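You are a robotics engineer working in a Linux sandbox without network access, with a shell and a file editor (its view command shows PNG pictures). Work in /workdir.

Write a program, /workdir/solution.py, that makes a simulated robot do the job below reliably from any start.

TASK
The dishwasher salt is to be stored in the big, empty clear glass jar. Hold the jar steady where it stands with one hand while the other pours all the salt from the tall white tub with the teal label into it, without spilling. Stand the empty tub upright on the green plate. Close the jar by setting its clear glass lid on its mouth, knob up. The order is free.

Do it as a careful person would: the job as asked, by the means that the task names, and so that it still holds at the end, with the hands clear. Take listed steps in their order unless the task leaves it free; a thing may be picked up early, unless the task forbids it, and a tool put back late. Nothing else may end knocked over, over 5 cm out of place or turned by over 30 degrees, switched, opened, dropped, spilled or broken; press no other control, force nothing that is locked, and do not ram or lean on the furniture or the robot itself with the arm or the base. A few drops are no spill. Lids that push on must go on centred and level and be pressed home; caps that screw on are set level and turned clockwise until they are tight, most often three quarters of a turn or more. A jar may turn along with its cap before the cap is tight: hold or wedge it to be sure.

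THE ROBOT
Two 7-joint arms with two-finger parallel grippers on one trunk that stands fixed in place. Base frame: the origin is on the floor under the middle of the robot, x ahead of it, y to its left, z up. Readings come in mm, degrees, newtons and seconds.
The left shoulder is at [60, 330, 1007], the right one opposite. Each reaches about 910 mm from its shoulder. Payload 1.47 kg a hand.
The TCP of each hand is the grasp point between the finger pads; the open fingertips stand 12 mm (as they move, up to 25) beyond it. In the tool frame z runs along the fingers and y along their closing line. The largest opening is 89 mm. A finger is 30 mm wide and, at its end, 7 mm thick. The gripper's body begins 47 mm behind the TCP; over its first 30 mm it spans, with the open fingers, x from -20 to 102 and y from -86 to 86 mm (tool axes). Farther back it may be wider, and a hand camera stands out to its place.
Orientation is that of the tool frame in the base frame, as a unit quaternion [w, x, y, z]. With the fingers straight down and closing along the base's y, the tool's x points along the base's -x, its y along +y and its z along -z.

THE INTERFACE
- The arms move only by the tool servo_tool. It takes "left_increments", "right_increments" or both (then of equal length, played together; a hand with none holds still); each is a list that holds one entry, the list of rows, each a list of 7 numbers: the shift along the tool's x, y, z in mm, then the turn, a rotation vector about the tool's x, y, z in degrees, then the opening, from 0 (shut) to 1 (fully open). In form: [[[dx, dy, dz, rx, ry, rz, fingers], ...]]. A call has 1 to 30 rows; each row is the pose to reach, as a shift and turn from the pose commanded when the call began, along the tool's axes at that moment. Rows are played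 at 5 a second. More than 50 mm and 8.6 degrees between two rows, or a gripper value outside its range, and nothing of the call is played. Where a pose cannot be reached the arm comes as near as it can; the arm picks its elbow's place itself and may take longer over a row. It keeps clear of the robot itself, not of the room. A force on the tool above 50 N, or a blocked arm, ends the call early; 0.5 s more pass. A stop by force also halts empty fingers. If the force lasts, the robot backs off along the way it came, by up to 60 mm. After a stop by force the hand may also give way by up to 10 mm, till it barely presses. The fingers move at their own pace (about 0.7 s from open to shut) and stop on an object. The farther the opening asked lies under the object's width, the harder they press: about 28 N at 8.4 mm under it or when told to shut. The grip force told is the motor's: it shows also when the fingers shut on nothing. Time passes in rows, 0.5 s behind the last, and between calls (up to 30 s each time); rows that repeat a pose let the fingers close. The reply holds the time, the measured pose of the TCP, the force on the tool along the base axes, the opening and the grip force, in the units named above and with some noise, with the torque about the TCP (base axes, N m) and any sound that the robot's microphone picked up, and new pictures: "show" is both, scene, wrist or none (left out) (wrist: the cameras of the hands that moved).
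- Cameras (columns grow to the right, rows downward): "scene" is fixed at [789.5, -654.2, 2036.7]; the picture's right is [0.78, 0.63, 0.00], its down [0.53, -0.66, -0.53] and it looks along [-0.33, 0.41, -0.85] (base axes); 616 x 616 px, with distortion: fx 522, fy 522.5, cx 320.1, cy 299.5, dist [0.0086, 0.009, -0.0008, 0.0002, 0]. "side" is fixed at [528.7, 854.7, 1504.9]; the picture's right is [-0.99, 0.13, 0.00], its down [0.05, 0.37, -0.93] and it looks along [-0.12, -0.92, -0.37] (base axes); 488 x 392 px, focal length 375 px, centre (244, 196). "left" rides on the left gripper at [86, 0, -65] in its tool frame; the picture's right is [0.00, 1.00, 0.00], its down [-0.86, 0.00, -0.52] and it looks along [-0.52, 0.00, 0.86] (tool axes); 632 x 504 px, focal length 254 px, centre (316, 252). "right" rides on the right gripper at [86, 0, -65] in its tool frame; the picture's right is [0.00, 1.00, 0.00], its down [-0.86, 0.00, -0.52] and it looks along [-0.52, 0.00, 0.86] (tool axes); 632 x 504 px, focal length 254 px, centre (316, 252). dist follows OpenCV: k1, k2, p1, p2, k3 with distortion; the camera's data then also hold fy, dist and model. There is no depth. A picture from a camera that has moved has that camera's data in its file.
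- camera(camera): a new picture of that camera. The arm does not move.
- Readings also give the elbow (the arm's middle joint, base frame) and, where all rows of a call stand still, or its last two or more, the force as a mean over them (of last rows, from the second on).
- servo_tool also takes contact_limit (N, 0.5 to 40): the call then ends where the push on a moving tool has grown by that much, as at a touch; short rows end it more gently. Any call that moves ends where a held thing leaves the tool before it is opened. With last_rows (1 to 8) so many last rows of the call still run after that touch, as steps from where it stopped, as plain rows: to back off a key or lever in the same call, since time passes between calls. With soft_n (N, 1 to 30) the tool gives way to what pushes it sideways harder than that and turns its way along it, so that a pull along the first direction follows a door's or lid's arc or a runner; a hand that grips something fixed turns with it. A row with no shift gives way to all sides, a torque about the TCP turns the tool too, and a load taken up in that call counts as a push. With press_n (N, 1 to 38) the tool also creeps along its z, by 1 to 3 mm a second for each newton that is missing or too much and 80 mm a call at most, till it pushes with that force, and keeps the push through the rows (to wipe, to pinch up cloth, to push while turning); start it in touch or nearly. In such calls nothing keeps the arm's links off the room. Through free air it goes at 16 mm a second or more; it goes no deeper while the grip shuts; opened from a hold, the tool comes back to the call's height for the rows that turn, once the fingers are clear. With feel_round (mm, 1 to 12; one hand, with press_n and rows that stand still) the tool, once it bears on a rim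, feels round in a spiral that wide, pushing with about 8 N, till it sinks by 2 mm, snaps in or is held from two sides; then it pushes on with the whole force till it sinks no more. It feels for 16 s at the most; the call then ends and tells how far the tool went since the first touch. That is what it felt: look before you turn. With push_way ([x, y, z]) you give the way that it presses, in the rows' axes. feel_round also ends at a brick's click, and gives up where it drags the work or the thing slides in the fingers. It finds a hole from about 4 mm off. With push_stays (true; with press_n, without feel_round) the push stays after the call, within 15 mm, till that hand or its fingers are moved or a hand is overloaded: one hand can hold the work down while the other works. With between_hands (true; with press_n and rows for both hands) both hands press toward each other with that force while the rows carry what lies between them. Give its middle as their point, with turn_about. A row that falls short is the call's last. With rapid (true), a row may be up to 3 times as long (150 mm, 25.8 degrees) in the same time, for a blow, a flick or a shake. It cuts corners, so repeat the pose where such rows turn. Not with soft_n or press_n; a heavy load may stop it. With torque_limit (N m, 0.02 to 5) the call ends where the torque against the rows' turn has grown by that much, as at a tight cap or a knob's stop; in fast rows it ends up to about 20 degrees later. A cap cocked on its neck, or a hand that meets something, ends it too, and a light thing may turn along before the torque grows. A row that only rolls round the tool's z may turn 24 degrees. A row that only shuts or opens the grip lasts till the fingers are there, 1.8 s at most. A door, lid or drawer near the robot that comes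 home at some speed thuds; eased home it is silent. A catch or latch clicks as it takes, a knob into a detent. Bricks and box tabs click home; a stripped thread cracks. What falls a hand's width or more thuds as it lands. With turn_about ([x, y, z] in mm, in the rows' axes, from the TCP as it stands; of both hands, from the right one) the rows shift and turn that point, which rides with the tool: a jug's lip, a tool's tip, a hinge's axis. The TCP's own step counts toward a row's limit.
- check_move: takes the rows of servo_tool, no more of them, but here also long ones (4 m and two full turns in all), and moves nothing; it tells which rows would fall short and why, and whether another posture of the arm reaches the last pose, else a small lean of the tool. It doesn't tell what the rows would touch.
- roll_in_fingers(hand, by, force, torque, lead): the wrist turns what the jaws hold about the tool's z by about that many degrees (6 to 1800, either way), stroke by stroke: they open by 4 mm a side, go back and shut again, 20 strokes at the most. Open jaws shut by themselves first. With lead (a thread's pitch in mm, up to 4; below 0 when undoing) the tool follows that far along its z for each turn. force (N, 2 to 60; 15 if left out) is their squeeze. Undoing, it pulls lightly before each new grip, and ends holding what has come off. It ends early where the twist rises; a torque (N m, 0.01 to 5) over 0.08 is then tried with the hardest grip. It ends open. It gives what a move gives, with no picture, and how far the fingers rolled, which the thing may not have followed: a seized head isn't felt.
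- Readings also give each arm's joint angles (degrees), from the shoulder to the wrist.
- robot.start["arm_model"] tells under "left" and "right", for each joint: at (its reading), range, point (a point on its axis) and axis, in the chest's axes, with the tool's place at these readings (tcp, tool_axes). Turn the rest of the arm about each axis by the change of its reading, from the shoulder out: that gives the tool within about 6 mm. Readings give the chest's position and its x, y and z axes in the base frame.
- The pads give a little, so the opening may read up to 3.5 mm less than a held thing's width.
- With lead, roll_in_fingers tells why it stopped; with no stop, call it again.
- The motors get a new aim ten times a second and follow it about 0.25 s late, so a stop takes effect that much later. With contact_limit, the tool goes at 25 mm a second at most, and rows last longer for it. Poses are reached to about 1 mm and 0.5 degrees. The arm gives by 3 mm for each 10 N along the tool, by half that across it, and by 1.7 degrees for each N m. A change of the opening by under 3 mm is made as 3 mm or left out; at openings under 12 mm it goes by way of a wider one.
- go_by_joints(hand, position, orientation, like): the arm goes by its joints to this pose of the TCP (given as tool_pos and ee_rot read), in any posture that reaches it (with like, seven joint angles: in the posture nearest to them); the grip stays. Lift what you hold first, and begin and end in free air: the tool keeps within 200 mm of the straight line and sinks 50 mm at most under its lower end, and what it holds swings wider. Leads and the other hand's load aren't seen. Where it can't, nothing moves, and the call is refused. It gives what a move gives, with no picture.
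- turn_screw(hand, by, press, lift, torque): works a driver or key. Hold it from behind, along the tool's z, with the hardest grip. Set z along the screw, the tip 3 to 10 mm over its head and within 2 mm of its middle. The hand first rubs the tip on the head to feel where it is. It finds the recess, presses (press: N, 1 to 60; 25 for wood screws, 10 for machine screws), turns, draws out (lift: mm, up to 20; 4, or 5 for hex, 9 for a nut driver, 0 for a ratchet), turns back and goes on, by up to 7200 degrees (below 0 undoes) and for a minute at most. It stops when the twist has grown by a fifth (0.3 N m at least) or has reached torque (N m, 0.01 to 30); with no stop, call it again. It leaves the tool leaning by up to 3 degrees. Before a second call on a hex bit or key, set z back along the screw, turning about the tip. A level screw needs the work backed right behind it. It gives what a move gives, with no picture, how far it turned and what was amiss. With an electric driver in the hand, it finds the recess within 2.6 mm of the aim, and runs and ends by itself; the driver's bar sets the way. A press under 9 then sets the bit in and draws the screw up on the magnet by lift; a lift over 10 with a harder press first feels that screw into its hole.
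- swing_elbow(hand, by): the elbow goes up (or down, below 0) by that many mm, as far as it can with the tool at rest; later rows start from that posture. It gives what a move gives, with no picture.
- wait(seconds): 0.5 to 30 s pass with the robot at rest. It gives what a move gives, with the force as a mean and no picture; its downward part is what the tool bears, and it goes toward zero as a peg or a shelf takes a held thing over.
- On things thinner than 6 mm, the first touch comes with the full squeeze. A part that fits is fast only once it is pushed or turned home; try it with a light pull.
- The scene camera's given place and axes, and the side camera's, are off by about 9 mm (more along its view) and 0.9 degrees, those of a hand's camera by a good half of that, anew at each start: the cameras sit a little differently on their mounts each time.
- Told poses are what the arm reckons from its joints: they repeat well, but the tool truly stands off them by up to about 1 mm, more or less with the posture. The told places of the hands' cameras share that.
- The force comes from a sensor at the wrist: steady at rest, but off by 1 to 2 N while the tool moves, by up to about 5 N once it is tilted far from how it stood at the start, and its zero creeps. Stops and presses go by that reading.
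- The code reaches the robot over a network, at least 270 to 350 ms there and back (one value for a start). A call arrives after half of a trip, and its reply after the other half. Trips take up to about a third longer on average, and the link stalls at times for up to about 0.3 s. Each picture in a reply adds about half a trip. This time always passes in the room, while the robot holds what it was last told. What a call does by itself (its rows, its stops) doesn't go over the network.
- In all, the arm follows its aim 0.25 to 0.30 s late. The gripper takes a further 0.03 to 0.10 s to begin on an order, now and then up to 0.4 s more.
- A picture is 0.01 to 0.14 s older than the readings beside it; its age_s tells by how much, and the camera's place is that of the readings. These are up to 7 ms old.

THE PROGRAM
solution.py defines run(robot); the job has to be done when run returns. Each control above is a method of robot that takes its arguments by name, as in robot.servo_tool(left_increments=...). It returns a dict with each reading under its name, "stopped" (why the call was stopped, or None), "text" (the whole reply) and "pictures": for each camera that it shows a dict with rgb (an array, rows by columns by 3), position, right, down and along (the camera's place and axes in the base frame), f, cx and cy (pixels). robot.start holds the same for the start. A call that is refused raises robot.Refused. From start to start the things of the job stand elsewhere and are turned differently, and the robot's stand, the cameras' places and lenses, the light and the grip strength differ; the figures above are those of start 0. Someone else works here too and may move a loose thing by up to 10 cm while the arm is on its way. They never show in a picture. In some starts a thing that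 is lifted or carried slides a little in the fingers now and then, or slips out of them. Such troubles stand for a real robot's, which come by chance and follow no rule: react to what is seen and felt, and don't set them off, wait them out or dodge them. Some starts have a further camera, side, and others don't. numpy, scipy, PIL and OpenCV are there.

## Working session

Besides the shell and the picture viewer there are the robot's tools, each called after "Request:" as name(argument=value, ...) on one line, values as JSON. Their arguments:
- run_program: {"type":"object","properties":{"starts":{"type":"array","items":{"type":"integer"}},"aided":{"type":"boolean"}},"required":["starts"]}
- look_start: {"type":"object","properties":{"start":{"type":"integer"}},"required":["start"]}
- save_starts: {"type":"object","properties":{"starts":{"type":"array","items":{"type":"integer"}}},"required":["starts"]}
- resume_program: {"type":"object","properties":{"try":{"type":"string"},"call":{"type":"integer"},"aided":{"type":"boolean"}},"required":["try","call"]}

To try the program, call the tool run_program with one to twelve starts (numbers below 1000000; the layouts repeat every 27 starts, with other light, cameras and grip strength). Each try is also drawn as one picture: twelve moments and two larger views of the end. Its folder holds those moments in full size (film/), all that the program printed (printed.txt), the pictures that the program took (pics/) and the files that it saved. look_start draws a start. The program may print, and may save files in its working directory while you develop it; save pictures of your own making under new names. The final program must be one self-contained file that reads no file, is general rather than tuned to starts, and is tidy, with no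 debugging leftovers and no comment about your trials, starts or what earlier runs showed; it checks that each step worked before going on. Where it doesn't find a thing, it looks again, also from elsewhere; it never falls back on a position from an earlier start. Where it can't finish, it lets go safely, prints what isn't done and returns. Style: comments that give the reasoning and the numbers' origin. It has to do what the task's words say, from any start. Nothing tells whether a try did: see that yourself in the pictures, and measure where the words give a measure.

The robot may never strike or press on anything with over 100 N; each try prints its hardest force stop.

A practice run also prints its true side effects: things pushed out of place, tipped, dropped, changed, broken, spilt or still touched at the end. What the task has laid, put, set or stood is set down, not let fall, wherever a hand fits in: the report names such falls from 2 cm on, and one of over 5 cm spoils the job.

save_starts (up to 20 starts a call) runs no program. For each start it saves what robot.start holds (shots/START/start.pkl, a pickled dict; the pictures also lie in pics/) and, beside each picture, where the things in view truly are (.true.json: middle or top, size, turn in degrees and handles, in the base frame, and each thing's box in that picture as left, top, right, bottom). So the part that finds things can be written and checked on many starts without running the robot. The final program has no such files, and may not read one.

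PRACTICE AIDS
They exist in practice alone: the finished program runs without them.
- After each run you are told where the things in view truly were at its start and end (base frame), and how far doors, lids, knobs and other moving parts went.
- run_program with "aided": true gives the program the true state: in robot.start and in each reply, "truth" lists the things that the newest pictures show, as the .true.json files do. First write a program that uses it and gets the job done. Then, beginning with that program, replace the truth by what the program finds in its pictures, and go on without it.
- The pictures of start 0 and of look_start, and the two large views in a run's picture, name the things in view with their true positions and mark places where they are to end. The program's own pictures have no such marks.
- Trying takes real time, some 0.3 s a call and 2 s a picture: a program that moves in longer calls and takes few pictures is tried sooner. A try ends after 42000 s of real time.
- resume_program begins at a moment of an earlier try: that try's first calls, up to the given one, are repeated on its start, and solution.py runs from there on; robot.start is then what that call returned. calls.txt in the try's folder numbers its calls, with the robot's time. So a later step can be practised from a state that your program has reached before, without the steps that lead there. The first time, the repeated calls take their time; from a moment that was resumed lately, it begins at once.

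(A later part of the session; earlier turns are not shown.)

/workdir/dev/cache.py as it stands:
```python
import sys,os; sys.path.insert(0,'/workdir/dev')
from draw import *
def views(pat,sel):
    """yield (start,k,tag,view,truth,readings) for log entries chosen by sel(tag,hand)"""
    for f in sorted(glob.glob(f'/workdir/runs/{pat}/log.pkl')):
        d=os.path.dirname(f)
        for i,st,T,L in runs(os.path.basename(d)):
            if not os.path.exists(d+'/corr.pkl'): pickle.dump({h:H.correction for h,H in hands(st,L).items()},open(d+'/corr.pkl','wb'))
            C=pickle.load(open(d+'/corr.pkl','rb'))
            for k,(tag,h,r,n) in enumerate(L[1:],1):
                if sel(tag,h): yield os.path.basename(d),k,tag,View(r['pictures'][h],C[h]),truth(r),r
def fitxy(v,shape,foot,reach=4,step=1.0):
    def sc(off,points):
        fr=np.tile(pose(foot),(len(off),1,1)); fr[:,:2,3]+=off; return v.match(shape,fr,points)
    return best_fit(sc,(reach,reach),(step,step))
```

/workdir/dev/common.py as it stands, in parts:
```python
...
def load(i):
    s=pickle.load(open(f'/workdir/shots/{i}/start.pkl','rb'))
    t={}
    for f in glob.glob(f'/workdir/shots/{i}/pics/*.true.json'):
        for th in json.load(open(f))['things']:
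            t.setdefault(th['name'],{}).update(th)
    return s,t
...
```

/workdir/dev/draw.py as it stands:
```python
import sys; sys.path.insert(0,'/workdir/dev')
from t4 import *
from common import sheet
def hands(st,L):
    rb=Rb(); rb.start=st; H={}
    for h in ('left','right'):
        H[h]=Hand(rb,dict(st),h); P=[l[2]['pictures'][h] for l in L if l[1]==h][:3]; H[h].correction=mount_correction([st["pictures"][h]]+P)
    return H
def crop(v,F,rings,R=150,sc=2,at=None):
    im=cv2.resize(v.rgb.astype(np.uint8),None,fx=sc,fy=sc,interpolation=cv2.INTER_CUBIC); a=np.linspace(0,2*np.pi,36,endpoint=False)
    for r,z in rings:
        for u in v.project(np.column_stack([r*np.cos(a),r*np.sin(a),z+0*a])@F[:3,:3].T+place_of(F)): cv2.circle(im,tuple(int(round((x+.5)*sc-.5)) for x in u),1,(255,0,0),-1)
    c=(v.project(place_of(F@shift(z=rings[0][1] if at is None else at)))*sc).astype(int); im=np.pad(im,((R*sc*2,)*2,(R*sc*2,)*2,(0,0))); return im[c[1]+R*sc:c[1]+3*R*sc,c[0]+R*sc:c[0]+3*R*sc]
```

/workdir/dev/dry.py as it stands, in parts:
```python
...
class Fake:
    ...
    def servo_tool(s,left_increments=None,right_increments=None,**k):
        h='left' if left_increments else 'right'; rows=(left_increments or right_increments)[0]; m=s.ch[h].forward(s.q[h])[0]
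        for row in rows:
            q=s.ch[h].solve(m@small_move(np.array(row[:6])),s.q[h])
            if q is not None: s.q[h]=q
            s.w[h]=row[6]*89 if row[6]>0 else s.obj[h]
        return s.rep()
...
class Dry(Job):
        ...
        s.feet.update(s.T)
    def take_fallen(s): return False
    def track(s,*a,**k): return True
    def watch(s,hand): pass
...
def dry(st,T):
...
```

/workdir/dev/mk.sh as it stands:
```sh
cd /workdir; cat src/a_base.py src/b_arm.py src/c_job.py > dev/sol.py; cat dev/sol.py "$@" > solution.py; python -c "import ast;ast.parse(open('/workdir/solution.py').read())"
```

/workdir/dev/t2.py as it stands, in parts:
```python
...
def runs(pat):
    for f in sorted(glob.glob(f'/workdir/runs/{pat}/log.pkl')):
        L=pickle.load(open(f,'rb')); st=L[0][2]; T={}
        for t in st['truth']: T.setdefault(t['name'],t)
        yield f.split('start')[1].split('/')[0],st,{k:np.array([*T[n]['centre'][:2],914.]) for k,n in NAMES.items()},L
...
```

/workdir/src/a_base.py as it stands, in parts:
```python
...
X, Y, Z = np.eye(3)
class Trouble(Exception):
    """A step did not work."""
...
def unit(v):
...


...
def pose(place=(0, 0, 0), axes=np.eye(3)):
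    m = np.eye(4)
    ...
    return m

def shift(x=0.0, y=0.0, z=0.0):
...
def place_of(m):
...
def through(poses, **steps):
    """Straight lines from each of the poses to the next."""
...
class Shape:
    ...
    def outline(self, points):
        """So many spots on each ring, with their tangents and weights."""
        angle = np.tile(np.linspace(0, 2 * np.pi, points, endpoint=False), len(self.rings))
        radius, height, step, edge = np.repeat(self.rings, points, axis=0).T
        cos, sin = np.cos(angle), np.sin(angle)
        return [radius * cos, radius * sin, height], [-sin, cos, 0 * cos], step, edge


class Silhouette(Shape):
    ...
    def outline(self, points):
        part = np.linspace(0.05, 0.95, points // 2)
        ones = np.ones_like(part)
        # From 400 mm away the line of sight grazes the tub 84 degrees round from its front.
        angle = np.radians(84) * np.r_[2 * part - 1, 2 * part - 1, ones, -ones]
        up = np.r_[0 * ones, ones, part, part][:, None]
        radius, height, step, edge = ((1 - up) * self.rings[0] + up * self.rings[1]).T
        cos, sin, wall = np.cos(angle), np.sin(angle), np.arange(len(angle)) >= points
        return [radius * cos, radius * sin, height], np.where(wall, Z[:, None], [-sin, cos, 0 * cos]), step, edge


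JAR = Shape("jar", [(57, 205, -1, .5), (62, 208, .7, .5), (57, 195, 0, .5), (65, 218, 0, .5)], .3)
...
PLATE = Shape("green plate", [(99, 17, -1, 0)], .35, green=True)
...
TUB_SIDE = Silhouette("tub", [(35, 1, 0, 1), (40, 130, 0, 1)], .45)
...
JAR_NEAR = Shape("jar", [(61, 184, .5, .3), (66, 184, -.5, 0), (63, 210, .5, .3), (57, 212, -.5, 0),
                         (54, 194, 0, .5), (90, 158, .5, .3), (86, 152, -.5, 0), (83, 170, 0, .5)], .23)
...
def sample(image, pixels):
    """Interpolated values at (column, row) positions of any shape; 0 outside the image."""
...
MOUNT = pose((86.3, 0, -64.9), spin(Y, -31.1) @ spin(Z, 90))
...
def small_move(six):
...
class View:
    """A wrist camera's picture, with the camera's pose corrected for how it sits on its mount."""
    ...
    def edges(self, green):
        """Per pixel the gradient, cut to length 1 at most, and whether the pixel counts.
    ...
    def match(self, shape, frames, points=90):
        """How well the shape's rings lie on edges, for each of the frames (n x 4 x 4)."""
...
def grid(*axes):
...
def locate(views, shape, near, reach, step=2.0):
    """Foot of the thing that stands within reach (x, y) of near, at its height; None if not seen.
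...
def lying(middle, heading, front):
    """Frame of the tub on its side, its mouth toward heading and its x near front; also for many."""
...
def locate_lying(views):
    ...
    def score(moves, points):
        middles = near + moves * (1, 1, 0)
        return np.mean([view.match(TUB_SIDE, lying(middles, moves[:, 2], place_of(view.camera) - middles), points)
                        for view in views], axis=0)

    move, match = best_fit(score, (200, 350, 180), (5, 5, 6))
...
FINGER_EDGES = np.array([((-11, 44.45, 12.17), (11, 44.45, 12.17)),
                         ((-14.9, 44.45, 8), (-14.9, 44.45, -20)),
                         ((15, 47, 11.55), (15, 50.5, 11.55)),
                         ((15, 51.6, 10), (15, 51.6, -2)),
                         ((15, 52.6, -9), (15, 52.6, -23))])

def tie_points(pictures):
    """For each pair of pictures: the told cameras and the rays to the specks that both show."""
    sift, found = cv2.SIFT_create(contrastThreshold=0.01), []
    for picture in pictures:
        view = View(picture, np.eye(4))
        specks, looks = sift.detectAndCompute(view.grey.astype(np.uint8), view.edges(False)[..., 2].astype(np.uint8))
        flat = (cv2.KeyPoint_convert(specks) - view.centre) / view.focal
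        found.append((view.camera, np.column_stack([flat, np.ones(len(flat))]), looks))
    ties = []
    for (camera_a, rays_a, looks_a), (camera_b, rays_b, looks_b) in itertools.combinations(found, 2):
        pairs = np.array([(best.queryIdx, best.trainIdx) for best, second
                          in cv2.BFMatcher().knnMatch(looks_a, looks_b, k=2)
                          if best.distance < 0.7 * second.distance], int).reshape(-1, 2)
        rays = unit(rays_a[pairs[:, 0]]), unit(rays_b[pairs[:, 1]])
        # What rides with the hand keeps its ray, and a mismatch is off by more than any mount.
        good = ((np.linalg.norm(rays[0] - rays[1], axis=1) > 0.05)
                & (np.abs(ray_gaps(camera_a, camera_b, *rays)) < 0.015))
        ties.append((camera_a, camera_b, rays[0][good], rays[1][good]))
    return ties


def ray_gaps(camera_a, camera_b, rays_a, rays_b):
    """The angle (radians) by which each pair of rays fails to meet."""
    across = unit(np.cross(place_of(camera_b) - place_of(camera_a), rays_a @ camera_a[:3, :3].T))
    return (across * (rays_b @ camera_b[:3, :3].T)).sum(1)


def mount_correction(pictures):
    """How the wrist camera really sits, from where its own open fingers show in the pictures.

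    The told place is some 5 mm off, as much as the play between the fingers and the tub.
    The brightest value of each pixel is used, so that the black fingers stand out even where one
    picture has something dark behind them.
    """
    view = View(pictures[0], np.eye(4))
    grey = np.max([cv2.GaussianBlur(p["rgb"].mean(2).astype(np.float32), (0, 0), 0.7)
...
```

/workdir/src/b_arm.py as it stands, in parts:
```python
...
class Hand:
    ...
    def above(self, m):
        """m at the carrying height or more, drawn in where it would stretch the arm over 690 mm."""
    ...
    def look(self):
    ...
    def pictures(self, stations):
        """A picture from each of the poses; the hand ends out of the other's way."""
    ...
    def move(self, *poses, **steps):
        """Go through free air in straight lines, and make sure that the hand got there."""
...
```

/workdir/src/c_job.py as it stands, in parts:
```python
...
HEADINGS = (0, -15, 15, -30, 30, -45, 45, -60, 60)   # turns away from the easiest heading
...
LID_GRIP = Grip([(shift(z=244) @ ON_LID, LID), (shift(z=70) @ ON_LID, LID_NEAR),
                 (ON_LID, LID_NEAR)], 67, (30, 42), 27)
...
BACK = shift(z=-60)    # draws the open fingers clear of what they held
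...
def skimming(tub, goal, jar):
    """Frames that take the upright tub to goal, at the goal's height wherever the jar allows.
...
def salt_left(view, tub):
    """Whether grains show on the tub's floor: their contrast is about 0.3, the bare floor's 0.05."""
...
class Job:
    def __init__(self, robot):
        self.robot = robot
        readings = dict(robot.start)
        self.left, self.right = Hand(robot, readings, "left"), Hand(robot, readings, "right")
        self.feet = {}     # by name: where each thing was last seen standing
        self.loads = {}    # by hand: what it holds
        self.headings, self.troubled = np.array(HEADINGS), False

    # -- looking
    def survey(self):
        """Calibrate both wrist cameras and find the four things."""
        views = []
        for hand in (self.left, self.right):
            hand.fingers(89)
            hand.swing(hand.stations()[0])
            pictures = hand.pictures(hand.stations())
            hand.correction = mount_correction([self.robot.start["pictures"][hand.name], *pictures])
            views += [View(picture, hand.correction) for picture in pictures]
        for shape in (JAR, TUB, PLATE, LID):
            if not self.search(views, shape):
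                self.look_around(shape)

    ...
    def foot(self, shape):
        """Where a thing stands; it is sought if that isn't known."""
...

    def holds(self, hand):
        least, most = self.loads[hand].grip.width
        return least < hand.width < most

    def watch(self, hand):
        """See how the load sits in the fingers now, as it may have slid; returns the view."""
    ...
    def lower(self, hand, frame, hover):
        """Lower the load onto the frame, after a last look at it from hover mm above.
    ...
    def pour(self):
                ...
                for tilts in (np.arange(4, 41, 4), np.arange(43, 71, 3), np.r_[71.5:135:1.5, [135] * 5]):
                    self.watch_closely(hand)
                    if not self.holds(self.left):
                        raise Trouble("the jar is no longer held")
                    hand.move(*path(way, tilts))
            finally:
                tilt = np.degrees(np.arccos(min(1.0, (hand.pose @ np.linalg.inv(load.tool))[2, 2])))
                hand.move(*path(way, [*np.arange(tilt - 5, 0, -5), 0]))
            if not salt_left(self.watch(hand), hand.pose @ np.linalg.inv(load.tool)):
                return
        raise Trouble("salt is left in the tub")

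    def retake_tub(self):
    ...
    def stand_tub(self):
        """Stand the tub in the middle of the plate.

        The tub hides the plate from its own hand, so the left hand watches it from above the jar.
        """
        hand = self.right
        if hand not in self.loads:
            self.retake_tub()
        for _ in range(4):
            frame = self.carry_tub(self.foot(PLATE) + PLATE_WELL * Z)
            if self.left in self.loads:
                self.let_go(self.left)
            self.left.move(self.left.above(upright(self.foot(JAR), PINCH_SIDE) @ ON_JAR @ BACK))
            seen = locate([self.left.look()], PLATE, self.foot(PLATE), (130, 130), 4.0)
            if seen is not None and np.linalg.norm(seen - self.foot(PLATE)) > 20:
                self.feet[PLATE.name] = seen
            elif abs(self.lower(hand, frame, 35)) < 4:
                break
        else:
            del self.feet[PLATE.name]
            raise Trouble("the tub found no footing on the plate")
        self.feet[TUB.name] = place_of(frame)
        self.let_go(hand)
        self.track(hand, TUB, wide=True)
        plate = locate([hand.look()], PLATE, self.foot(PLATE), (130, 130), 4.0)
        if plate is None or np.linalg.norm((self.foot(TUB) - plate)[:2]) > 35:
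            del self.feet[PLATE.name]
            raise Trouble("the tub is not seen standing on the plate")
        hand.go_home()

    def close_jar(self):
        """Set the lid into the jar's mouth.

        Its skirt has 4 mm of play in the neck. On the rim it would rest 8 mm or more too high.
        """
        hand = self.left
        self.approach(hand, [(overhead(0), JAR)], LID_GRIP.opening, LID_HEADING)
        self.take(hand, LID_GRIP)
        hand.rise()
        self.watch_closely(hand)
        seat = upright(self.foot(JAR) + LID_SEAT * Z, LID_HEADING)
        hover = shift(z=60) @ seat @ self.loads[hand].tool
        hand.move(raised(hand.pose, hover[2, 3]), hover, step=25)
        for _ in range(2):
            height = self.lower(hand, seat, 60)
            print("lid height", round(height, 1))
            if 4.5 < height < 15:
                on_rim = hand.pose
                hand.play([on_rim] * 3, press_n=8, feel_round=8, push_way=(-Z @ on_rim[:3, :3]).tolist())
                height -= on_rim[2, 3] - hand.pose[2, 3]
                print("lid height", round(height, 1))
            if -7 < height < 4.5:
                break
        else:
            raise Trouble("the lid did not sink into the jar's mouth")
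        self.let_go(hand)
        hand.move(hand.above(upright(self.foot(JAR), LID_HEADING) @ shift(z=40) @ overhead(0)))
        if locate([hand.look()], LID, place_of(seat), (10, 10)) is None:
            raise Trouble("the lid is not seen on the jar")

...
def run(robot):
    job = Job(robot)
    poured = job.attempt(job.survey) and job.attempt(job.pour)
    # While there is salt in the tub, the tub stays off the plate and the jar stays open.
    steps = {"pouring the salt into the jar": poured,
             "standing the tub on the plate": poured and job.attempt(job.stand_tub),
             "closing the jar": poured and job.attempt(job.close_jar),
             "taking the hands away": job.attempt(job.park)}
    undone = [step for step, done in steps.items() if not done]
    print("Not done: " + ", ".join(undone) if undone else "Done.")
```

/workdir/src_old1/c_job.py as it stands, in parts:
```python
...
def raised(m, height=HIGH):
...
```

```bash
cd /workdir; python - <<'E'
def rep(a,b):
    global s
    assert s.count(a)==1,(s.count(a),a); s=s.replace(a,b)
def between(a,b,new):
    global s
    i=s.index(a); j=s.index(b,i) if b else len(s); s=s[:i]+new+s[j:]
p='src/a_base.py'; s=open(p).read()
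between('def tie_points','def ray_gaps','''def tie_points(pictures):
    """For each pair of pictures: the told cameras and the rays to the specks that both show."""
    sift, found = cv2.SIFT_create(contrastThreshold=0.01), []   # low, as the counter's veins are faint
    for picture in pictures:
        view = View(picture, np.eye(4))
        off_fingers = view.edges(green=False)[..., 2].astype(np.uint8)
        specks, looks = sift.detectAndCompute(view.grey.astype(np.uint8), off_fingers)
        flat = (cv2.KeyPoint_convert(specks) - view.centre) / view.focal
        found.append((view.camera, unit(np.column_stack([flat, np.ones(len(flat))])), looks))
    ties = []
    for (camera_a, rays_a, looks_a), (camera_b, rays_b, looks_b) in itertools.combinations(found, 2):
        pairs = np.array([(best.queryIdx, best.trainIdx) for best, second
                          in cv2.BFMatcher().knnMatch(looks_a, looks_b, k=2)
                          if best.distance < 0.7 * second.distance], int).reshape(-1, 2)
        rays = rays_a[pairs[:, 0]], rays_b[pairs[:, 1]]
        # What rides with the hand keeps its ray. A gap of 0.015 (0.9 degrees) is more than the
        # mount can explain, so it is a mismatch.
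        good = ((np.linalg.norm(rays[0] - rays[1], axis=1) > 0.05)
                & (np.abs(ray_gaps(camera_a, camera_b, *rays)) < 0.015))
        ties.append((camera_a, camera_b, rays[0][good], rays[1][good]))
    return ties


''')
between('def mount_correction',None,'''def finger_outline():
    """Spots along the edges of both fingers, the edges' directions and a point inside each finger."""
    rows = [(spot * mirror, unit(b - a) * mirror, np.multiply((0, 47, -5), mirror))
            for mirror, (a, b) in itertools.product(([1, 1, 1], [1, -1, 1]), FINGER_EDGES)
            for spot in np.linspace(a, b, max(5, int(np.linalg.norm(b - a) / 1.5)))]
    return np.array(rows).transpose(1, 0, 2)


def mount_correction(at_start, at_stations):
    """How a wrist camera really sits, as a small move from its told pose.

    The told place is some 5 mm off, as much as the play between the fingers and the tub. Where the
    hand's own open fingers show gives the shift. They are too near to tell a tilt from a shift, so
    the tilt comes from making the rays to the same specks meet between the stations' pictures.
    """
    view = View(at_start, np.eye(4))
    # By each pixel's brightest value the black fingers stand out, whatever lies behind them.
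    grey = np.max([cv2.GaussianBlur(picture["rgb"].mean(2).astype(np.float32), (0, 0), 0.7)
                   for picture in (at_start, *at_stations)], axis=0)
    spots, ways, insides = finger_outline()
    ties = tie_points(at_stations)

    def pixels(points, move):
        m = np.linalg.inv(MOUNT @ small_move(move))
        local = points @ m[:3, :3].T + place_of(m)
        return local[..., :2] / local[..., 2:] * view.focal + view.centre

    six = np.zeros(6)
    told = pixels(spots, six)
    outward = unit(pixels(spots + 0.1 * ways, six) - told)[:, ::-1] * [1, -1]
    outward *= np.sign(((told - pixels(insides, six)) * outward).sum(1))[:, None]

    def misfit(move, found, clear):
        """Each error over its spread: edges 0.5 px, rays 0.3 px, the told pose 4 mm and 0.4 degrees."""
        gaps = [ray_gaps(a @ small_move(move), b @ small_move(move), *rays) for a, b, *rays in ties]
        return np.r_[((pixels(spots, move) - found) * outward).sum(1)[clear] / 0.5,
                     np.concatenate(gaps) * view.focal / 0.3, move[:3] / 4, move[3:] / 0.4]

    # First the shift alone, on a grid; moving the camera is moving the fingers the other way.
    shifts = grid(*[np.arange(-18, 19.0)] * 3)
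    tried = pixels(spots[::3] - (shifts @ MOUNT[:3, :3].T)[:, None], six)
    capped = np.minimum(grey, 120)   # so that a bright patch counts no more than a plain one
    contrast = sample(capped, tried + 2.5 * outward[::3]) - sample(capped, tried - 2.5 * outward[::3])
    six[:3] = shifts[contrast.mean(1).argmax()]

    # Then all six, to the steepest rise of brightness across each edge.
    across = outward[:, None]
    for reach in (4, 2, 2):
        scan = pixels(spots, six)[:, None] + across * np.arange(-reach, reach + 0.01, 0.125)[:, None]
        rise = sample(grey, scan + 0.75 * across) - sample(grey, scan - 0.75 * across)
        found, clear = scan[np.arange(len(scan)), rise.argmax(1)], rise.max(1) > 15
        six = least_squares(misfit, six, args=(found, clear), loss="soft_l1").x
    return small_move(six)
''')
open(p,'w').write(s)

p='src/c_job.py'; s=open(p).read()
rep('mount_correction([self.robot.start["pictures"][hand.name], *pictures])','mount_correction(self.robot.start["pictures"][hand.name], pictures)')
rep('''    def holds(self, hand):''','''    def has_moved(self, hand, shape):
        """Whether a thing that may be half hidden is clearly seen elsewhere; that is then noted."""
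        seen = locate([hand.look()], shape, self.foot(shape), (130, 130), 3.0)
        if seen is None or np.linalg.norm(seen - self.foot(shape)) < 20:
            return False
        self.feet[shape.name] = seen
        return True

    def holds(self, hand):''')
between('''            seen = locate([self.left.look()], PLATE''','''                break
        else:
            del self.feet[PLATE.name]''','''            if not self.has_moved(self.left, PLATE) and abs(self.lower(hand, frame, 35)) < 4:
''')
rep('''        for _ in range(2):
            height = self.lower(hand, seat, 60)
            print("lid height", round(height, 1))
''','''        if self.has_moved(hand, JAR_NEAR):
            raise Trouble("the jar has been moved")
        for _ in range(2):
            height = self.lower(hand, seat, 60)
''')
rep('''                print("lid height", round(height, 1))
''','')
rep('''            if not salt_left(self.watch(hand), hand.pose @ np.linalg.inv(load.tool)):
                return
        raise Trouble("salt is left in the tub")
''','''            self.emptied = not salt_left(self.watch(hand), hand.pose @ np.linalg.inv(load.tool))
            if self.emptied:
                break
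''')
rep('''        self.headings, self.troubled = np.array(HEADINGS), False
''','''        self.headings = np.array(HEADINGS)
        self.troubled = self.emptied = False
''')
rep('''    # While there is salt in the tub, the tub stays off the plate and the jar stays open.
    steps = {"pouring the salt into the jar": poured,''','''    # Unless the salt has been poured, the tub stays off the plate and the jar stays open.
    steps = {"pouring all the salt into the jar": poured and job.emptied,''')
open(p,'w').write(s)
p='dev/draw.py'; s=open(p).read()
rep('mount_correction([st["pictures"][h]]+P)','mount_correction(st["pictures"][h],P)')
open(p,'w').write(s)
p='dev/dry.py'; s=open(p).read()
rep("    def take_fallen(s): return False\n","")
open(p,'w').write(s)
E
sh dev/mk.sh; cat src/c_job.py; awk 'length>110{print FILENAME": "FNR": "length}' src/*.py; cd dev; python - <<'E'
from cache import *
for d in ('019_start40','019_start45'):
    C=pickle.load(open(f'/workdir/runs/{d}/corr.pkl','rb'))
    for i,st,T,L in runs(d):
        print([np.abs(H.correction-C[h]).max() for h,H in hands(st,L).items()])
E
```

```text
# ------------------------------------------------------------------------------ grips and paths

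HEADINGS = (0, -15, 15, -30, 30, -45, 45, -60, 60)   # turns away from the easiest heading
PINCH_SIDE = 70        # compass direction from the jar's axis to the pinch: left and a little ahead
LID_HEADING = -30      # about the direction from the left shoulder to the middle of the counter
POUR_WAYS = (115, 100, 130, 90)   # compass directions in which the salt may run, best first


def overhead(heading):
    """The tool, in the jar's frame, with the camera looking straight down from 410 mm."""
    return upright(410 * Z, heading) @ pose(axes=pitched(59)) @ pose(-place_of(MOUNT))


class Grip:
    """How a thing is taken.

    stops are the tool's poses in the thing's frame on the way in, each with the shape that the
    camera sees from there. The first two lie above the thing and the last is the grip itself.
    opening is the fingers' width on the way, width the range in which they end on the thing.
    room is how far the thing can slide down before it leaves the pads.
    """

    def __init__(self, stops, opening, width, room=None):
        self.stops, self.opening, self.width, self.room = stops, opening, width, room
        self.tool, self.shape = stops[-1]


# The tub is taken at half height from the side, 5 mm short of its axis to keep the gripper's body
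# off it; 20 degrees of pitch lift the wrist off the counter and let the camera look into the tub.
# It tips before the wrist feels it, so the hand looks every 25 mm, too short a push to upset it.
ON_TUB = pose((-5, 0, 63), pitched(20))
TUB_GRIP = Grip([(shift(-75, 0, 247) @ ON_TUB, TUB), (shift(-75, 0, 110) @ ON_TUB, TUB),
                 (shift(-75, 0, 30) @ ON_TUB, TUB), (shift(-50, 0, 20) @ ON_TUB, TUB_NEAR),
                 (shift(-25, 0, 10) @ ON_TUB, TUB_NEAR), (ON_TUB, TUB_NEAR)], 89, (70, 83), 67)
# The lid is taken by its knob, 37 mm wide at 60 mm height. At 55 degrees of pitch the arm reaches
# far and the camera looks straight down on the lid.
ON_LID = pose((0, 0, 60), pitched(55)) @ shift(z=-8)
LID_GRIP = Grip([(shift(z=244) @ ON_LID, LID), (shift(z=70) @ ON_LID, LID_NEAR),
                 (ON_LID, LID_NEAR)], 67, (30, 42), 27)
# The jar is wider than the jaws, so they pinch its lip. They lean out by 35 degrees, as the lip's
# flare does, and 25 degrees toward the robot, which leaves the mouth to the other hand.
ON_JAR = (pose((59, -3.5, 205), spin(Y, 35) @ np.column_stack([-Y, -X, -Z]) @ spin(Y, 25))
          @ shift(z=-25))
JAR_GRIP = Grip([(overhead(LID_HEADING - PINCH_SIDE), JAR), (ON_JAR @ shift(z=-50), JAR_NEAR),
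                 (ON_JAR, JAR_NEAR)], 31, (4, 20))
BACK = shift(z=-60)    # draws the open fingers clear of what they held


def pouring(jar, way, tilt):
    """The tub's frame at this tilt of a pour in the compass direction way.

    The tub turns about its lip. The lip stays 22 mm short of the axis of the 114 mm wide mouth,
    as the salt runs out forward, and sinks as far as keeps the tub's foot 10 mm off the jar.
    The hand points 20 degrees off the tilt's axis, toward the jar, so that it stays off the rim.
    """
    above = np.interp(tilt, (0, 30, 45, 60, 75, 95, 120, 135), (150, 100, 72, 50, 36, 20, 20, 30))
    return (upright(jar, way) @ shift(-22, 0, JAR_HEIGHT + above) @ turn(Y, tilt)
            @ shift(-TUB_RADIUS, 0, -TUB_HEIGHT) @ turn(Z, -70))


def skimming(tub, goal, jar):
    """Frames that take the upright tub to goal, at the goal's height wherever the jar allows.

    Its foot passes 20 mm over the jar's lip, and is down 210 mm from the jar's axis, where the
    hand has room beside the belly too.
    """
    frames = [tub.copy(), *line(tub, goal)]
    for frame in frames:
        away = np.linalg.norm((place_of(frame) - jar)[:2])
        frame[2, 3] = np.interp(away, (130, 210), (COUNTER + JAR_HEIGHT + 20, goal[2, 3]))
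    return frames


def ways_down(middle, heading):
    """Paths to the usual grip on the tub that lies on its side, the easiest first.

    The hand begins as it holds a standing tub, high and far from the jar, points down and turns,
    by little over half a turn at most. A lean of 17 degrees about the tub lets it reach farther.
    """
    spot = shift(560, -400, 1170)
    angles = [angle for angle in (heading % 360, heading % 360 - 360) if abs(angle) < 215]
    for angle, lean in itertools.product(sorted(angles, key=abs), (0.3, 0, -0.3)):
        tub = lying(middle, angle, lean * X - Z)
        yield [spot @ pose(axes=ON_TUB[:3, :3]),
               *(spot @ turn(Z, part * angle) @ pose(axes=pitched(90)) for part in (0, 0.5, 1)),
               tub @ shift(x=-65) @ ON_TUB, tub @ ON_TUB]


def salt_left(view, tub):
    """Whether grains show on the tub's floor: their contrast is about 0.3, the bare floor's 0.05."""
    spots = grid(*[np.arange(-25, 26.0)] * 2, [4.0])
    eye = place_of(np.linalg.inv(tub) @ view.camera)
    in_mouth = spots + (eye - spots) * (TUB_HEIGHT - 4) / (eye[2] - 4)
    # The wall's foot and the near rim, which hides part of the floor, are edges too: keep off both.
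    clear = (np.hypot(*spots[:, :2].T) < 25) & (np.hypot(*in_mouth[:, :2].T) < 33)
    image = np.log(view.grey + 20)
    grains = cv2.GaussianBlur(image, (0, 0), 2) - cv2.GaussianBlur(image, (0, 0), 6)
    contrast = sample(grains, view.project(spots[clear] @ tub[:3, :3].T + place_of(tub)))
    return clear.any() and np.percentile(contrast, 99) > 0.15


# ------------------------------------------------------------------------------------- the job

class Load:
    """A thing in a hand: how it was gripped, where it stood and how the tool sits on it now."""

    def __init__(self, grip, origin, tool):
        self.grip, self.origin, self.tool = grip, origin, np.linalg.inv(origin) @ tool


class Job:
    def __init__(self, robot):
        self.robot = robot
        readings = dict(robot.start)
        self.left, self.right = Hand(robot, readings, "left"), Hand(robot, readings, "right")
        self.feet = {}     # by name: where each thing was last seen standing
        self.loads = {}    # by hand: what it holds
        self.headings = np.array(HEADINGS)
        self.troubled = self.emptied = False

    # -- looking

    def survey(self):
        """Calibrate both wrist cameras and find the four things."""
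        views = []
        for hand in (self.left, self.right):
            hand.fingers(89)
            hand.swing(hand.stations()[0])
            pictures = hand.pictures(hand.stations())
            hand.correction = mount_correction(self.robot.start["pictures"][hand.name], pictures)
            views += [View(picture, hand.correction) for picture in pictures]
        for shape in (JAR, TUB, PLATE, LID):
            if not self.search(views, shape):
                self.look_around(shape)

    def search(self, views, shape):
        """Look for a thing on all of the counter that the arms reach."""
        foot = locate(views, shape, np.array([650, 0, COUNTER]), (300, 720), 4.0)
        if foot is not None:
            self.feet[shape.name] = foot
        return foot is not None

    def look_around(self, shape):
        """Search again with the hands that are free, from other places each time."""
        self.feet.pop(shape.name, None)
        free = [hand for hand in (self.left, self.right) if hand not in self.loads]
        for offset in ((0, 0, 0), (70, -50, -30), (-70, 80, 0)):
            for hand in free:
                hand.go_home()
            views = [View(picture, hand.correction) for hand in free
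                     for picture in hand.pictures(map(hand.above, hand.stations(offset)))]
            if views and self.search(views, shape):
                return

    def foot(self, shape):
        """Where a thing stands; it is sought if that isn't known."""
        if shape.name not in self.feet:
            self.look_around(shape)
        if shape.name not in self.feet:
            raise Trouble(f"the {shape.name} was not found")
        return self.feet[shape.name]

    def track(self, hand, shape, wide):
        """Look at a thing again; True if it is still where it was.

        Its old place is tried first, so that a look-alike nearby can't draw the fit away. With
        wide it is then sought as far as someone may have moved it, and after that everywhere.
        """
        views, old = [hand.look()], self.foot(shape)
        foot = locate(views, shape, old, (10, 10))
        if foot is None and wide:
            foot = locate(views, shape, old, (130, 130))
            if foot is None:
                self.look_around(shape)
        if foot is not None:
            self.feet[shape.name] = foot
        return foot is not None and np.linalg.norm(foot - old) < 8

    def has_moved(self, hand, shape):
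        """Whether a thing that may be half hidden is clearly seen elsewhere; that is then noted."""
        seen = locate([hand.look()], shape, self.foot(shape), (130, 130), 3.0)
        if seen is None or np.linalg.norm(seen - self.foot(shape)) < 20:
            return False
        self.feet[shape.name] = seen
        return True

    def holds(self, hand):
        least, most = self.loads[hand].grip.width
        return least < hand.width < most

    def watch(self, hand):
        """See how the load sits in the fingers now, as it may have slid; returns the view."""
        load = self.loads[hand]
        if not self.holds(hand):
            raise Trouble(f"the {load.grip.shape.name} slipped out of the fingers")
        view = hand.look()
        frame = locate_held(view, load.grip.shape, view.tool @ np.linalg.inv(load.tool), load.grip.room)
        if frame is None:
            raise Trouble(f"the {load.grip.shape.name} is not seen between the fingers")
        load.tool = np.linalg.inv(frame) @ view.tool
        return view

    def watch_closely(self, hand):
        """The same, but a load is to be taken afresh once it has used a third of its room.

        Sideways that is 9 mm, as the pads are 30 mm wide.
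        """
        self.watch(hand)
        load = self.loads[hand]
        if (np.abs(place_of(load.tool - load.grip.tool)) > (9, 9, load.grip.room / 3)).any():
            raise Trouble(f"the {load.grip.shape.name} has slid too far in the fingers")

    # -- taking and putting

    def frames_at(self, hand, foot):
        """The frames in which a standing thing might be taken or put there, the easiest first."""
        return [upright(foot, heading) for heading in hand.bearing(foot) + self.headings]

    def choose(self, hand, paths, width):
        """The first of the paths that the arm can follow well clear of the jar, else the clearest."""
        best, best_gap = None, 2
        for path in paths:
            gap = jar_clearance(path, width, self.foot(JAR))
            if gap > best_gap and hand.can_follow(path):
                best, best_gap = path, gap
                if gap > 15:
                    break
        if best is None:
            raise Trouble(f"the {hand.name} hand has no free way")
        return best

    def approach(self, hand, stops, opening, heading=None):
        """Go in by the stops, looking at the thing from each; returns the thing's frame.

        Where it has moved, or the hand meets something, the hand backs out and starts again.
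        """
        first, shape = stops[0]
        for _ in range(6):
            hand.rise()
            if heading is None:
                paths = [[hand.above(frame @ first), *(frame @ tool for tool, _ in stops[1:])]
                         for frame in self.frames_at(hand, self.foot(shape))]
                frame = self.choose(hand, paths, opening)[-1] @ np.linalg.inv(stops[-1][0])
            else:
                frame = upright(self.foot(shape), heading)
            hand.opening, passed = opening / 89, []
            for tool, look in stops:
                if len(passed) < 2:
                    hand.move(frame @ tool if passed else hand.above(frame @ tool))
                elif hand.feel(frame @ tool, 5):
                    break
                if not self.track(hand, look, wide=not passed):
                    break
                frame[:3, 3] = self.foot(shape)
                passed.append(hand.pose)
            else:
                return frame
            hand.move(*reversed(passed), step=20)
        raise Trouble(f"the {hand.name} hand did not get to the {shape.name}")

    def grip(self, hand, grip, heading=None):
        frame = self.approach(hand, grip.stops, grip.opening, heading)
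        hand.move(frame @ grip.tool)
        self.loads[hand] = load = Load(grip, frame, frame @ grip.tool)
        hand.fingers(0)
        load.tool = np.linalg.inv(frame) @ hand.pose
        if not self.holds(hand):
            raise Trouble(f"the {grip.shape.name} is not between the fingers")

    def take(self, hand, grip):
        """Grip the tub or the lid, lift it a little and see that it comes along."""
        self.grip(hand, grip)
        self.watch(hand)
        hand.move(shift(z=30) @ hand.pose, step=8)
        self.watch_closely(hand)

    def lower(self, hand, frame, hover):
        """Lower the load onto the frame, after a last look at it from hover mm above.

        Returns how far above the frame it came to rest.
        """
        load = self.loads[hand]
        hand.move(shift(z=hover) @ frame @ load.tool, step=20)
        self.watch(hand)
        goal = frame @ load.tool
        hand.move(shift(z=32) @ goal)
        hand.feel(shift(z=-15) @ goal, 2)
        return hand.pose[2, 3] - goal[2, 3]

    def let_go(self, hand):
        """Open, draw the fingers straight back and go up."""
        hand.fingers(self.loads[hand].grip.opening)
        del self.loads[hand]
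        hand.move(hand.pose @ BACK, step=12)
        hand.rise()

    def put_back(self, hand):
        """Stand the load where it came from, feeling for the counter from as high as it may hang."""
        load = self.loads[hand]
        goal = load.origin @ load.tool
        if np.linalg.norm(place_of(hand.pose)[:2] - place_of(goal)[:2]) > 30:
            hand.rise()
            hand.move(hand.above(goal), step=20)
        hand.move(shift(z=min(load.grip.room + 15, hand.pose[2, 3] - goal[2, 3])) @ goal, step=20)
        hand.feel(shift(z=-load.grip.room / 2) @ goal, 2)

    # -- the steps

    def pour(self):
        """Hold the jar with the left hand and empty the tub into it with the right."""
        self.grip(self.left, JAR_GRIP, PINCH_SIDE)
        hand, jar = self.right, self.foot(JAR)
        self.take(hand, TUB_GRIP)
        hand.rise()
        self.watch_closely(hand)
        load = self.loads[hand]

        def path(way, tilts):
            return [pouring(jar, way, tilt) @ load.tool for tilt in tilts]

        way = next((way for way in POUR_WAYS if hand.can_follow(path(way, range(0, 136, 15)))), None)
        if way is None:
            raise Trouble("the right arm can't reach the pour")
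        hand.move(*path(way, [0]), step=20)
        for _ in range(3):
            try:
                # The salt begins to run at about 90 degrees; from 70 on the tub turns 7.5 degrees a second.
                for tilts in (np.arange(4, 41, 4), np.arange(43, 71, 3), np.r_[71.5:135:1.5, [135] * 5]):
                    self.watch_closely(hand)
                    if not self.holds(self.left):
                        raise Trouble("the jar is no longer held")
                    hand.move(*path(way, tilts))
            finally:
                tilt = np.degrees(np.arccos(min(1.0, (hand.pose @ np.linalg.inv(load.tool))[2, 2])))
                hand.move(*path(way, [*np.arange(tilt - 5, 0, -5), 0]))
            self.emptied = not salt_left(self.watch(hand), hand.pose @ np.linalg.inv(load.tool))
            if self.emptied:
                break

    def retake_tub(self):
        """Take the tub up again after a slip; if it lies on its side, turn it upright."""
        hand = self.right
        views = [View(picture, hand.correction) for picture in hand.pictures(hand.stations())]
        found = None if self.search(views, TUB) else locate_lying(views)
        if found is None:
            self.take(hand, TUB_GRIP)
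            return
        *way, tool = self.choose(hand, ways_down(*found), 89)
        hand.move(*way, step=25)
        hand.feel(tool, 4)
        self.loads[hand] = load = Load(TUB_GRIP, tool @ np.linalg.inv(ON_TUB), hand.pose)
        hand.fingers(0)
        self.watch(hand)
        hand.move(*reversed(way), step=15)
        load.origin = upright(found[0] - TUB_RADIUS * Z, 0)
        self.watch(hand)

    def carry_tub(self, well):
        """Bring the tub over the well as low as the arm can, so that a slip is a short fall.

        Returns the frame in which it will stand.
        """
        hand, tool = self.right, self.loads[self.right].tool
        paths = ([*(skimming(hand.pose @ np.linalg.inv(tool), shift(z=height) @ frame, self.foot(JAR)) @ tool),
                  frame @ tool, frame @ tool @ BACK]
                 for height in (35, 120, 240) for frame in self.frames_at(hand, well))
        *way, standing, _ = self.choose(hand, paths, 89)
        hand.move(*way, step=25)
        return standing @ np.linalg.inv(tool)

    def stand_tub(self):
        """Stand the tub in the middle of the plate.

        The tub hides the plate from its own hand, so the left hand watches it from above the jar.
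        """
        hand = self.right
        if hand not in self.loads:
            self.retake_tub()
        for _ in range(4):
            frame = self.carry_tub(self.foot(PLATE) + PLATE_WELL * Z)
            if self.left in self.loads:
                self.let_go(self.left)
            self.left.move(self.left.above(upright(self.foot(JAR), PINCH_SIDE) @ ON_JAR @ BACK))
            if not self.has_moved(self.left, PLATE) and abs(self.lower(hand, frame, 35)) < 4:
                break
        else:
            del self.feet[PLATE.name]
            raise Trouble("the tub found no footing on the plate")
        self.feet[TUB.name] = place_of(frame)
        self.let_go(hand)
        self.track(hand, TUB, wide=True)
        plate = locate([hand.look()], PLATE, self.foot(PLATE), (130, 130), 4.0)
        if plate is None or np.linalg.norm((self.foot(TUB) - plate)[:2]) > 35:
            del self.feet[PLATE.name]
            raise Trouble("the tub is not seen standing on the plate")
        hand.go_home()

    def close_jar(self):
        """Set the lid into the jar's mouth.

        Its skirt has 4 mm of play in the neck. On the rim it would rest 8 mm or more too high.
        """
        hand = self.left
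        self.approach(hand, [(overhead(0), JAR)], LID_GRIP.opening, LID_HEADING)
        self.take(hand, LID_GRIP)
        hand.rise()
        self.watch_closely(hand)
        seat = upright(self.foot(JAR) + LID_SEAT * Z, LID_HEADING)
        hover = shift(z=60) @ seat @ self.loads[hand].tool
        hand.move(raised(hand.pose, hover[2, 3]), hover, step=25)
        if self.has_moved(hand, JAR_NEAR):
            raise Trouble("the jar has been moved")
        for _ in range(2):
            height = self.lower(hand, seat, 60)
            if 4.5 < height < 15:
                on_rim = hand.pose
                hand.play([on_rim] * 3, press_n=8, feel_round=8, push_way=(-Z @ on_rim[:3, :3]).tolist())
                height -= on_rim[2, 3] - hand.pose[2, 3]
            if -7 < height < 4.5:
                break
        else:
            raise Trouble("the lid did not sink into the jar's mouth")
        self.let_go(hand)
        hand.move(hand.above(upright(self.foot(JAR), LID_HEADING) @ shift(z=40) @ overhead(0)))
        if locate([hand.look()], LID, place_of(seat), (10, 10)) is None:
            raise Trouble("the lid is not seen on the jar")

    def park(self):
        for hand in (self.left, self.right):
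            hand.go_home()

    # -- when a step fails

    def recover(self):
        """Put back what is held and bring both hands up, so that a step can start afresh."""
        for hand in (self.right, self.left):
            if hand in self.loads:
                if self.holds(hand) and self.loads[hand].grip is not JAR_GRIP:
                    self.put_back(hand)
                self.let_go(hand)
            hand.go_home()
        self.headings = -self.headings   # come from the other side next time

    def attempt(self, step):
        """Try a step up to six times; True once it has worked."""
        for _ in range(6):
            try:
                if self.troubled:
                    self.recover()
                    self.troubled = False
                step()
                return True
            except (Trouble, self.robot.Refused) as trouble:
                print(f"{step.__name__}: {trouble}")
                self.troubled = True
        return False


def run(robot):
    job = Job(robot)
    poured = job.attempt(job.survey) and job.attempt(job.pour)
    # Unless the salt has been poured, the tub stays off the plate and the jar stays open.
    steps = {"pouring all the salt into the jar": poured and job.emptied,
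             "standing the tub on the plate": poured and job.attempt(job.stand_tub),
             "closing the jar": poured and job.attempt(job.close_jar),
             "taking the hands away": job.attempt(job.park)}
    undone = [step for step, done in steps.items() if not done]
    print("Not done: " + ", ".join(undone) if undone else "Done.")
src/a_base.py: 133: 113
src/a_base.py: 285: 114
src/c_job.py: 366: 111
[np.float64(0.0), np.float64(0.0)]
[np.float64(0.0), np.float64(0.0)]
```

```bash
cd /workdir; python - <<'E'
def rep(a,b):
    global s
    assert s.count(a)==1,(s.count(a),a); s=s.replace(a,b)
p='src/a_base.py'; s=open(p).read()
rep('''        cos, sin, wall = np.cos(angle), np.sin(angle), np.arange(len(angle)) >= points
        return [radius * cos, radius * sin, height], np.where(wall, Z[:, None], [-sin, cos, 0 * cos]), step, edge
''','''        cos, sin = np.cos(angle), np.sin(angle)
        tangents = np.where(np.arange(len(angle)) < points, [-sin, cos, 0 * cos], Z[:, None])
        return [radius * cos, radius * sin, height], tangents, step, edge
''')
rep('''        return np.mean([view.match(TUB_SIDE, lying(middles, moves[:, 2], place_of(view.camera) - middles), points)
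                        for view in views], axis=0)
''','''        facing = (lying(middles, moves[:, 2], place_of(view.camera) - middles) for view in views)
        return np.mean([view.match(TUB_SIDE, frames, points) for view, frames in zip(views, facing)], axis=0)
''')
open(p,'w').write(s)
p='src/c_job.py'; s=open(p).read()
rep('''        hand, tool = self.right, self.loads[self.right].tool
        paths = ([*(skimming(hand.pose @ np.linalg.inv(tool), shift(z=height) @ frame, self.foot(JAR)) @ tool),
                  frame @ tool, frame @ tool @ BACK]
''','''        hand, tool = self.right, self.loads[self.right].tool
        tub, jar = hand.pose @ np.linalg.inv(tool), self.foot(JAR)
        paths = ([*(skimming(tub, shift(z=height) @ frame, jar) @ tool), frame @ tool, frame @ tool @ BACK]
''')
rep("hand.move(hand.above(goal), step=20)","hand.move(hand.above(raised(goal, hand.pose[2, 3])), step=20)")
rep('''up to six times; True once it has worked."""
        for _ in range(6):''','''up to eight times; True once it has worked."""
        for _ in range(8):''')
open(p,'w').write(s)
E
cat > dev/x9.py <<'E'

# ---- development only: the tub is let go on its way, and the plate and the jar are not where they were seen
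_carry=Job.carry_tub; _take=Job.take; _state={'n':0,'jar':0}
def _off(rng):
    a=rng.uniform(0,2*np.pi); return rng.uniform(35,95)*np.array([np.cos(a),np.sin(a),0])
def _drop(self,well):
    hand=self.right; _state['n']+=1; rng=np.random.default_rng(int(abs(hand.pose[0,3]*1000+self.foot(JAR)[1]*77)))
    if _state['n']==2:
        o=_off(rng); o[0]=abs(o[0]); print('PLATE OFF',o.round()); self.feet[PLATE.name]=self.feet[PLATE.name]+o; well=well+o
    if _state['n']>1: return _carry(self,well)
    def move(*poses,**k):
        del hand.move
        P=through([hand.pose,*poses],**k)[:28]; rows=hand.rows(P); n=int(rng.integers(6,len(P)-1))
        for row in rows['right_increments'][0][n:]: row[6]=1.0
        print('DROP at',place_of(P[n]).round()); hand.readings.update(self.robot.servo_tool(**rows)); hand.opening=1.0
        raise Trouble('dropped')
    hand.move=move; _carry(self,well)
def _take2(self,hand,grip):
    _take(self,hand,grip)
    if grip is LID_GRIP and not _state['jar']:
        _state['jar']=1; o=_off(np.random.default_rng(int(hand.pose[0,3]*1000))); print('JAR OFF',o.round()); self.feet['jar']=self.feet['jar']+o
Job.carry_tub=_drop; Job.take=_take2
_lying=locate_lying
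def locate_lying(views):
    r=_lying(views); print('FOUND',r and (r[0].round(),round(r[1]%360))); return r
E
sh dev/mk.sh dev/x9.py dev/hook.py; cd dev; python dry.py plain | grep -vc None; python dry.py moved 1 | cut -c1-260
```

```text
0
```

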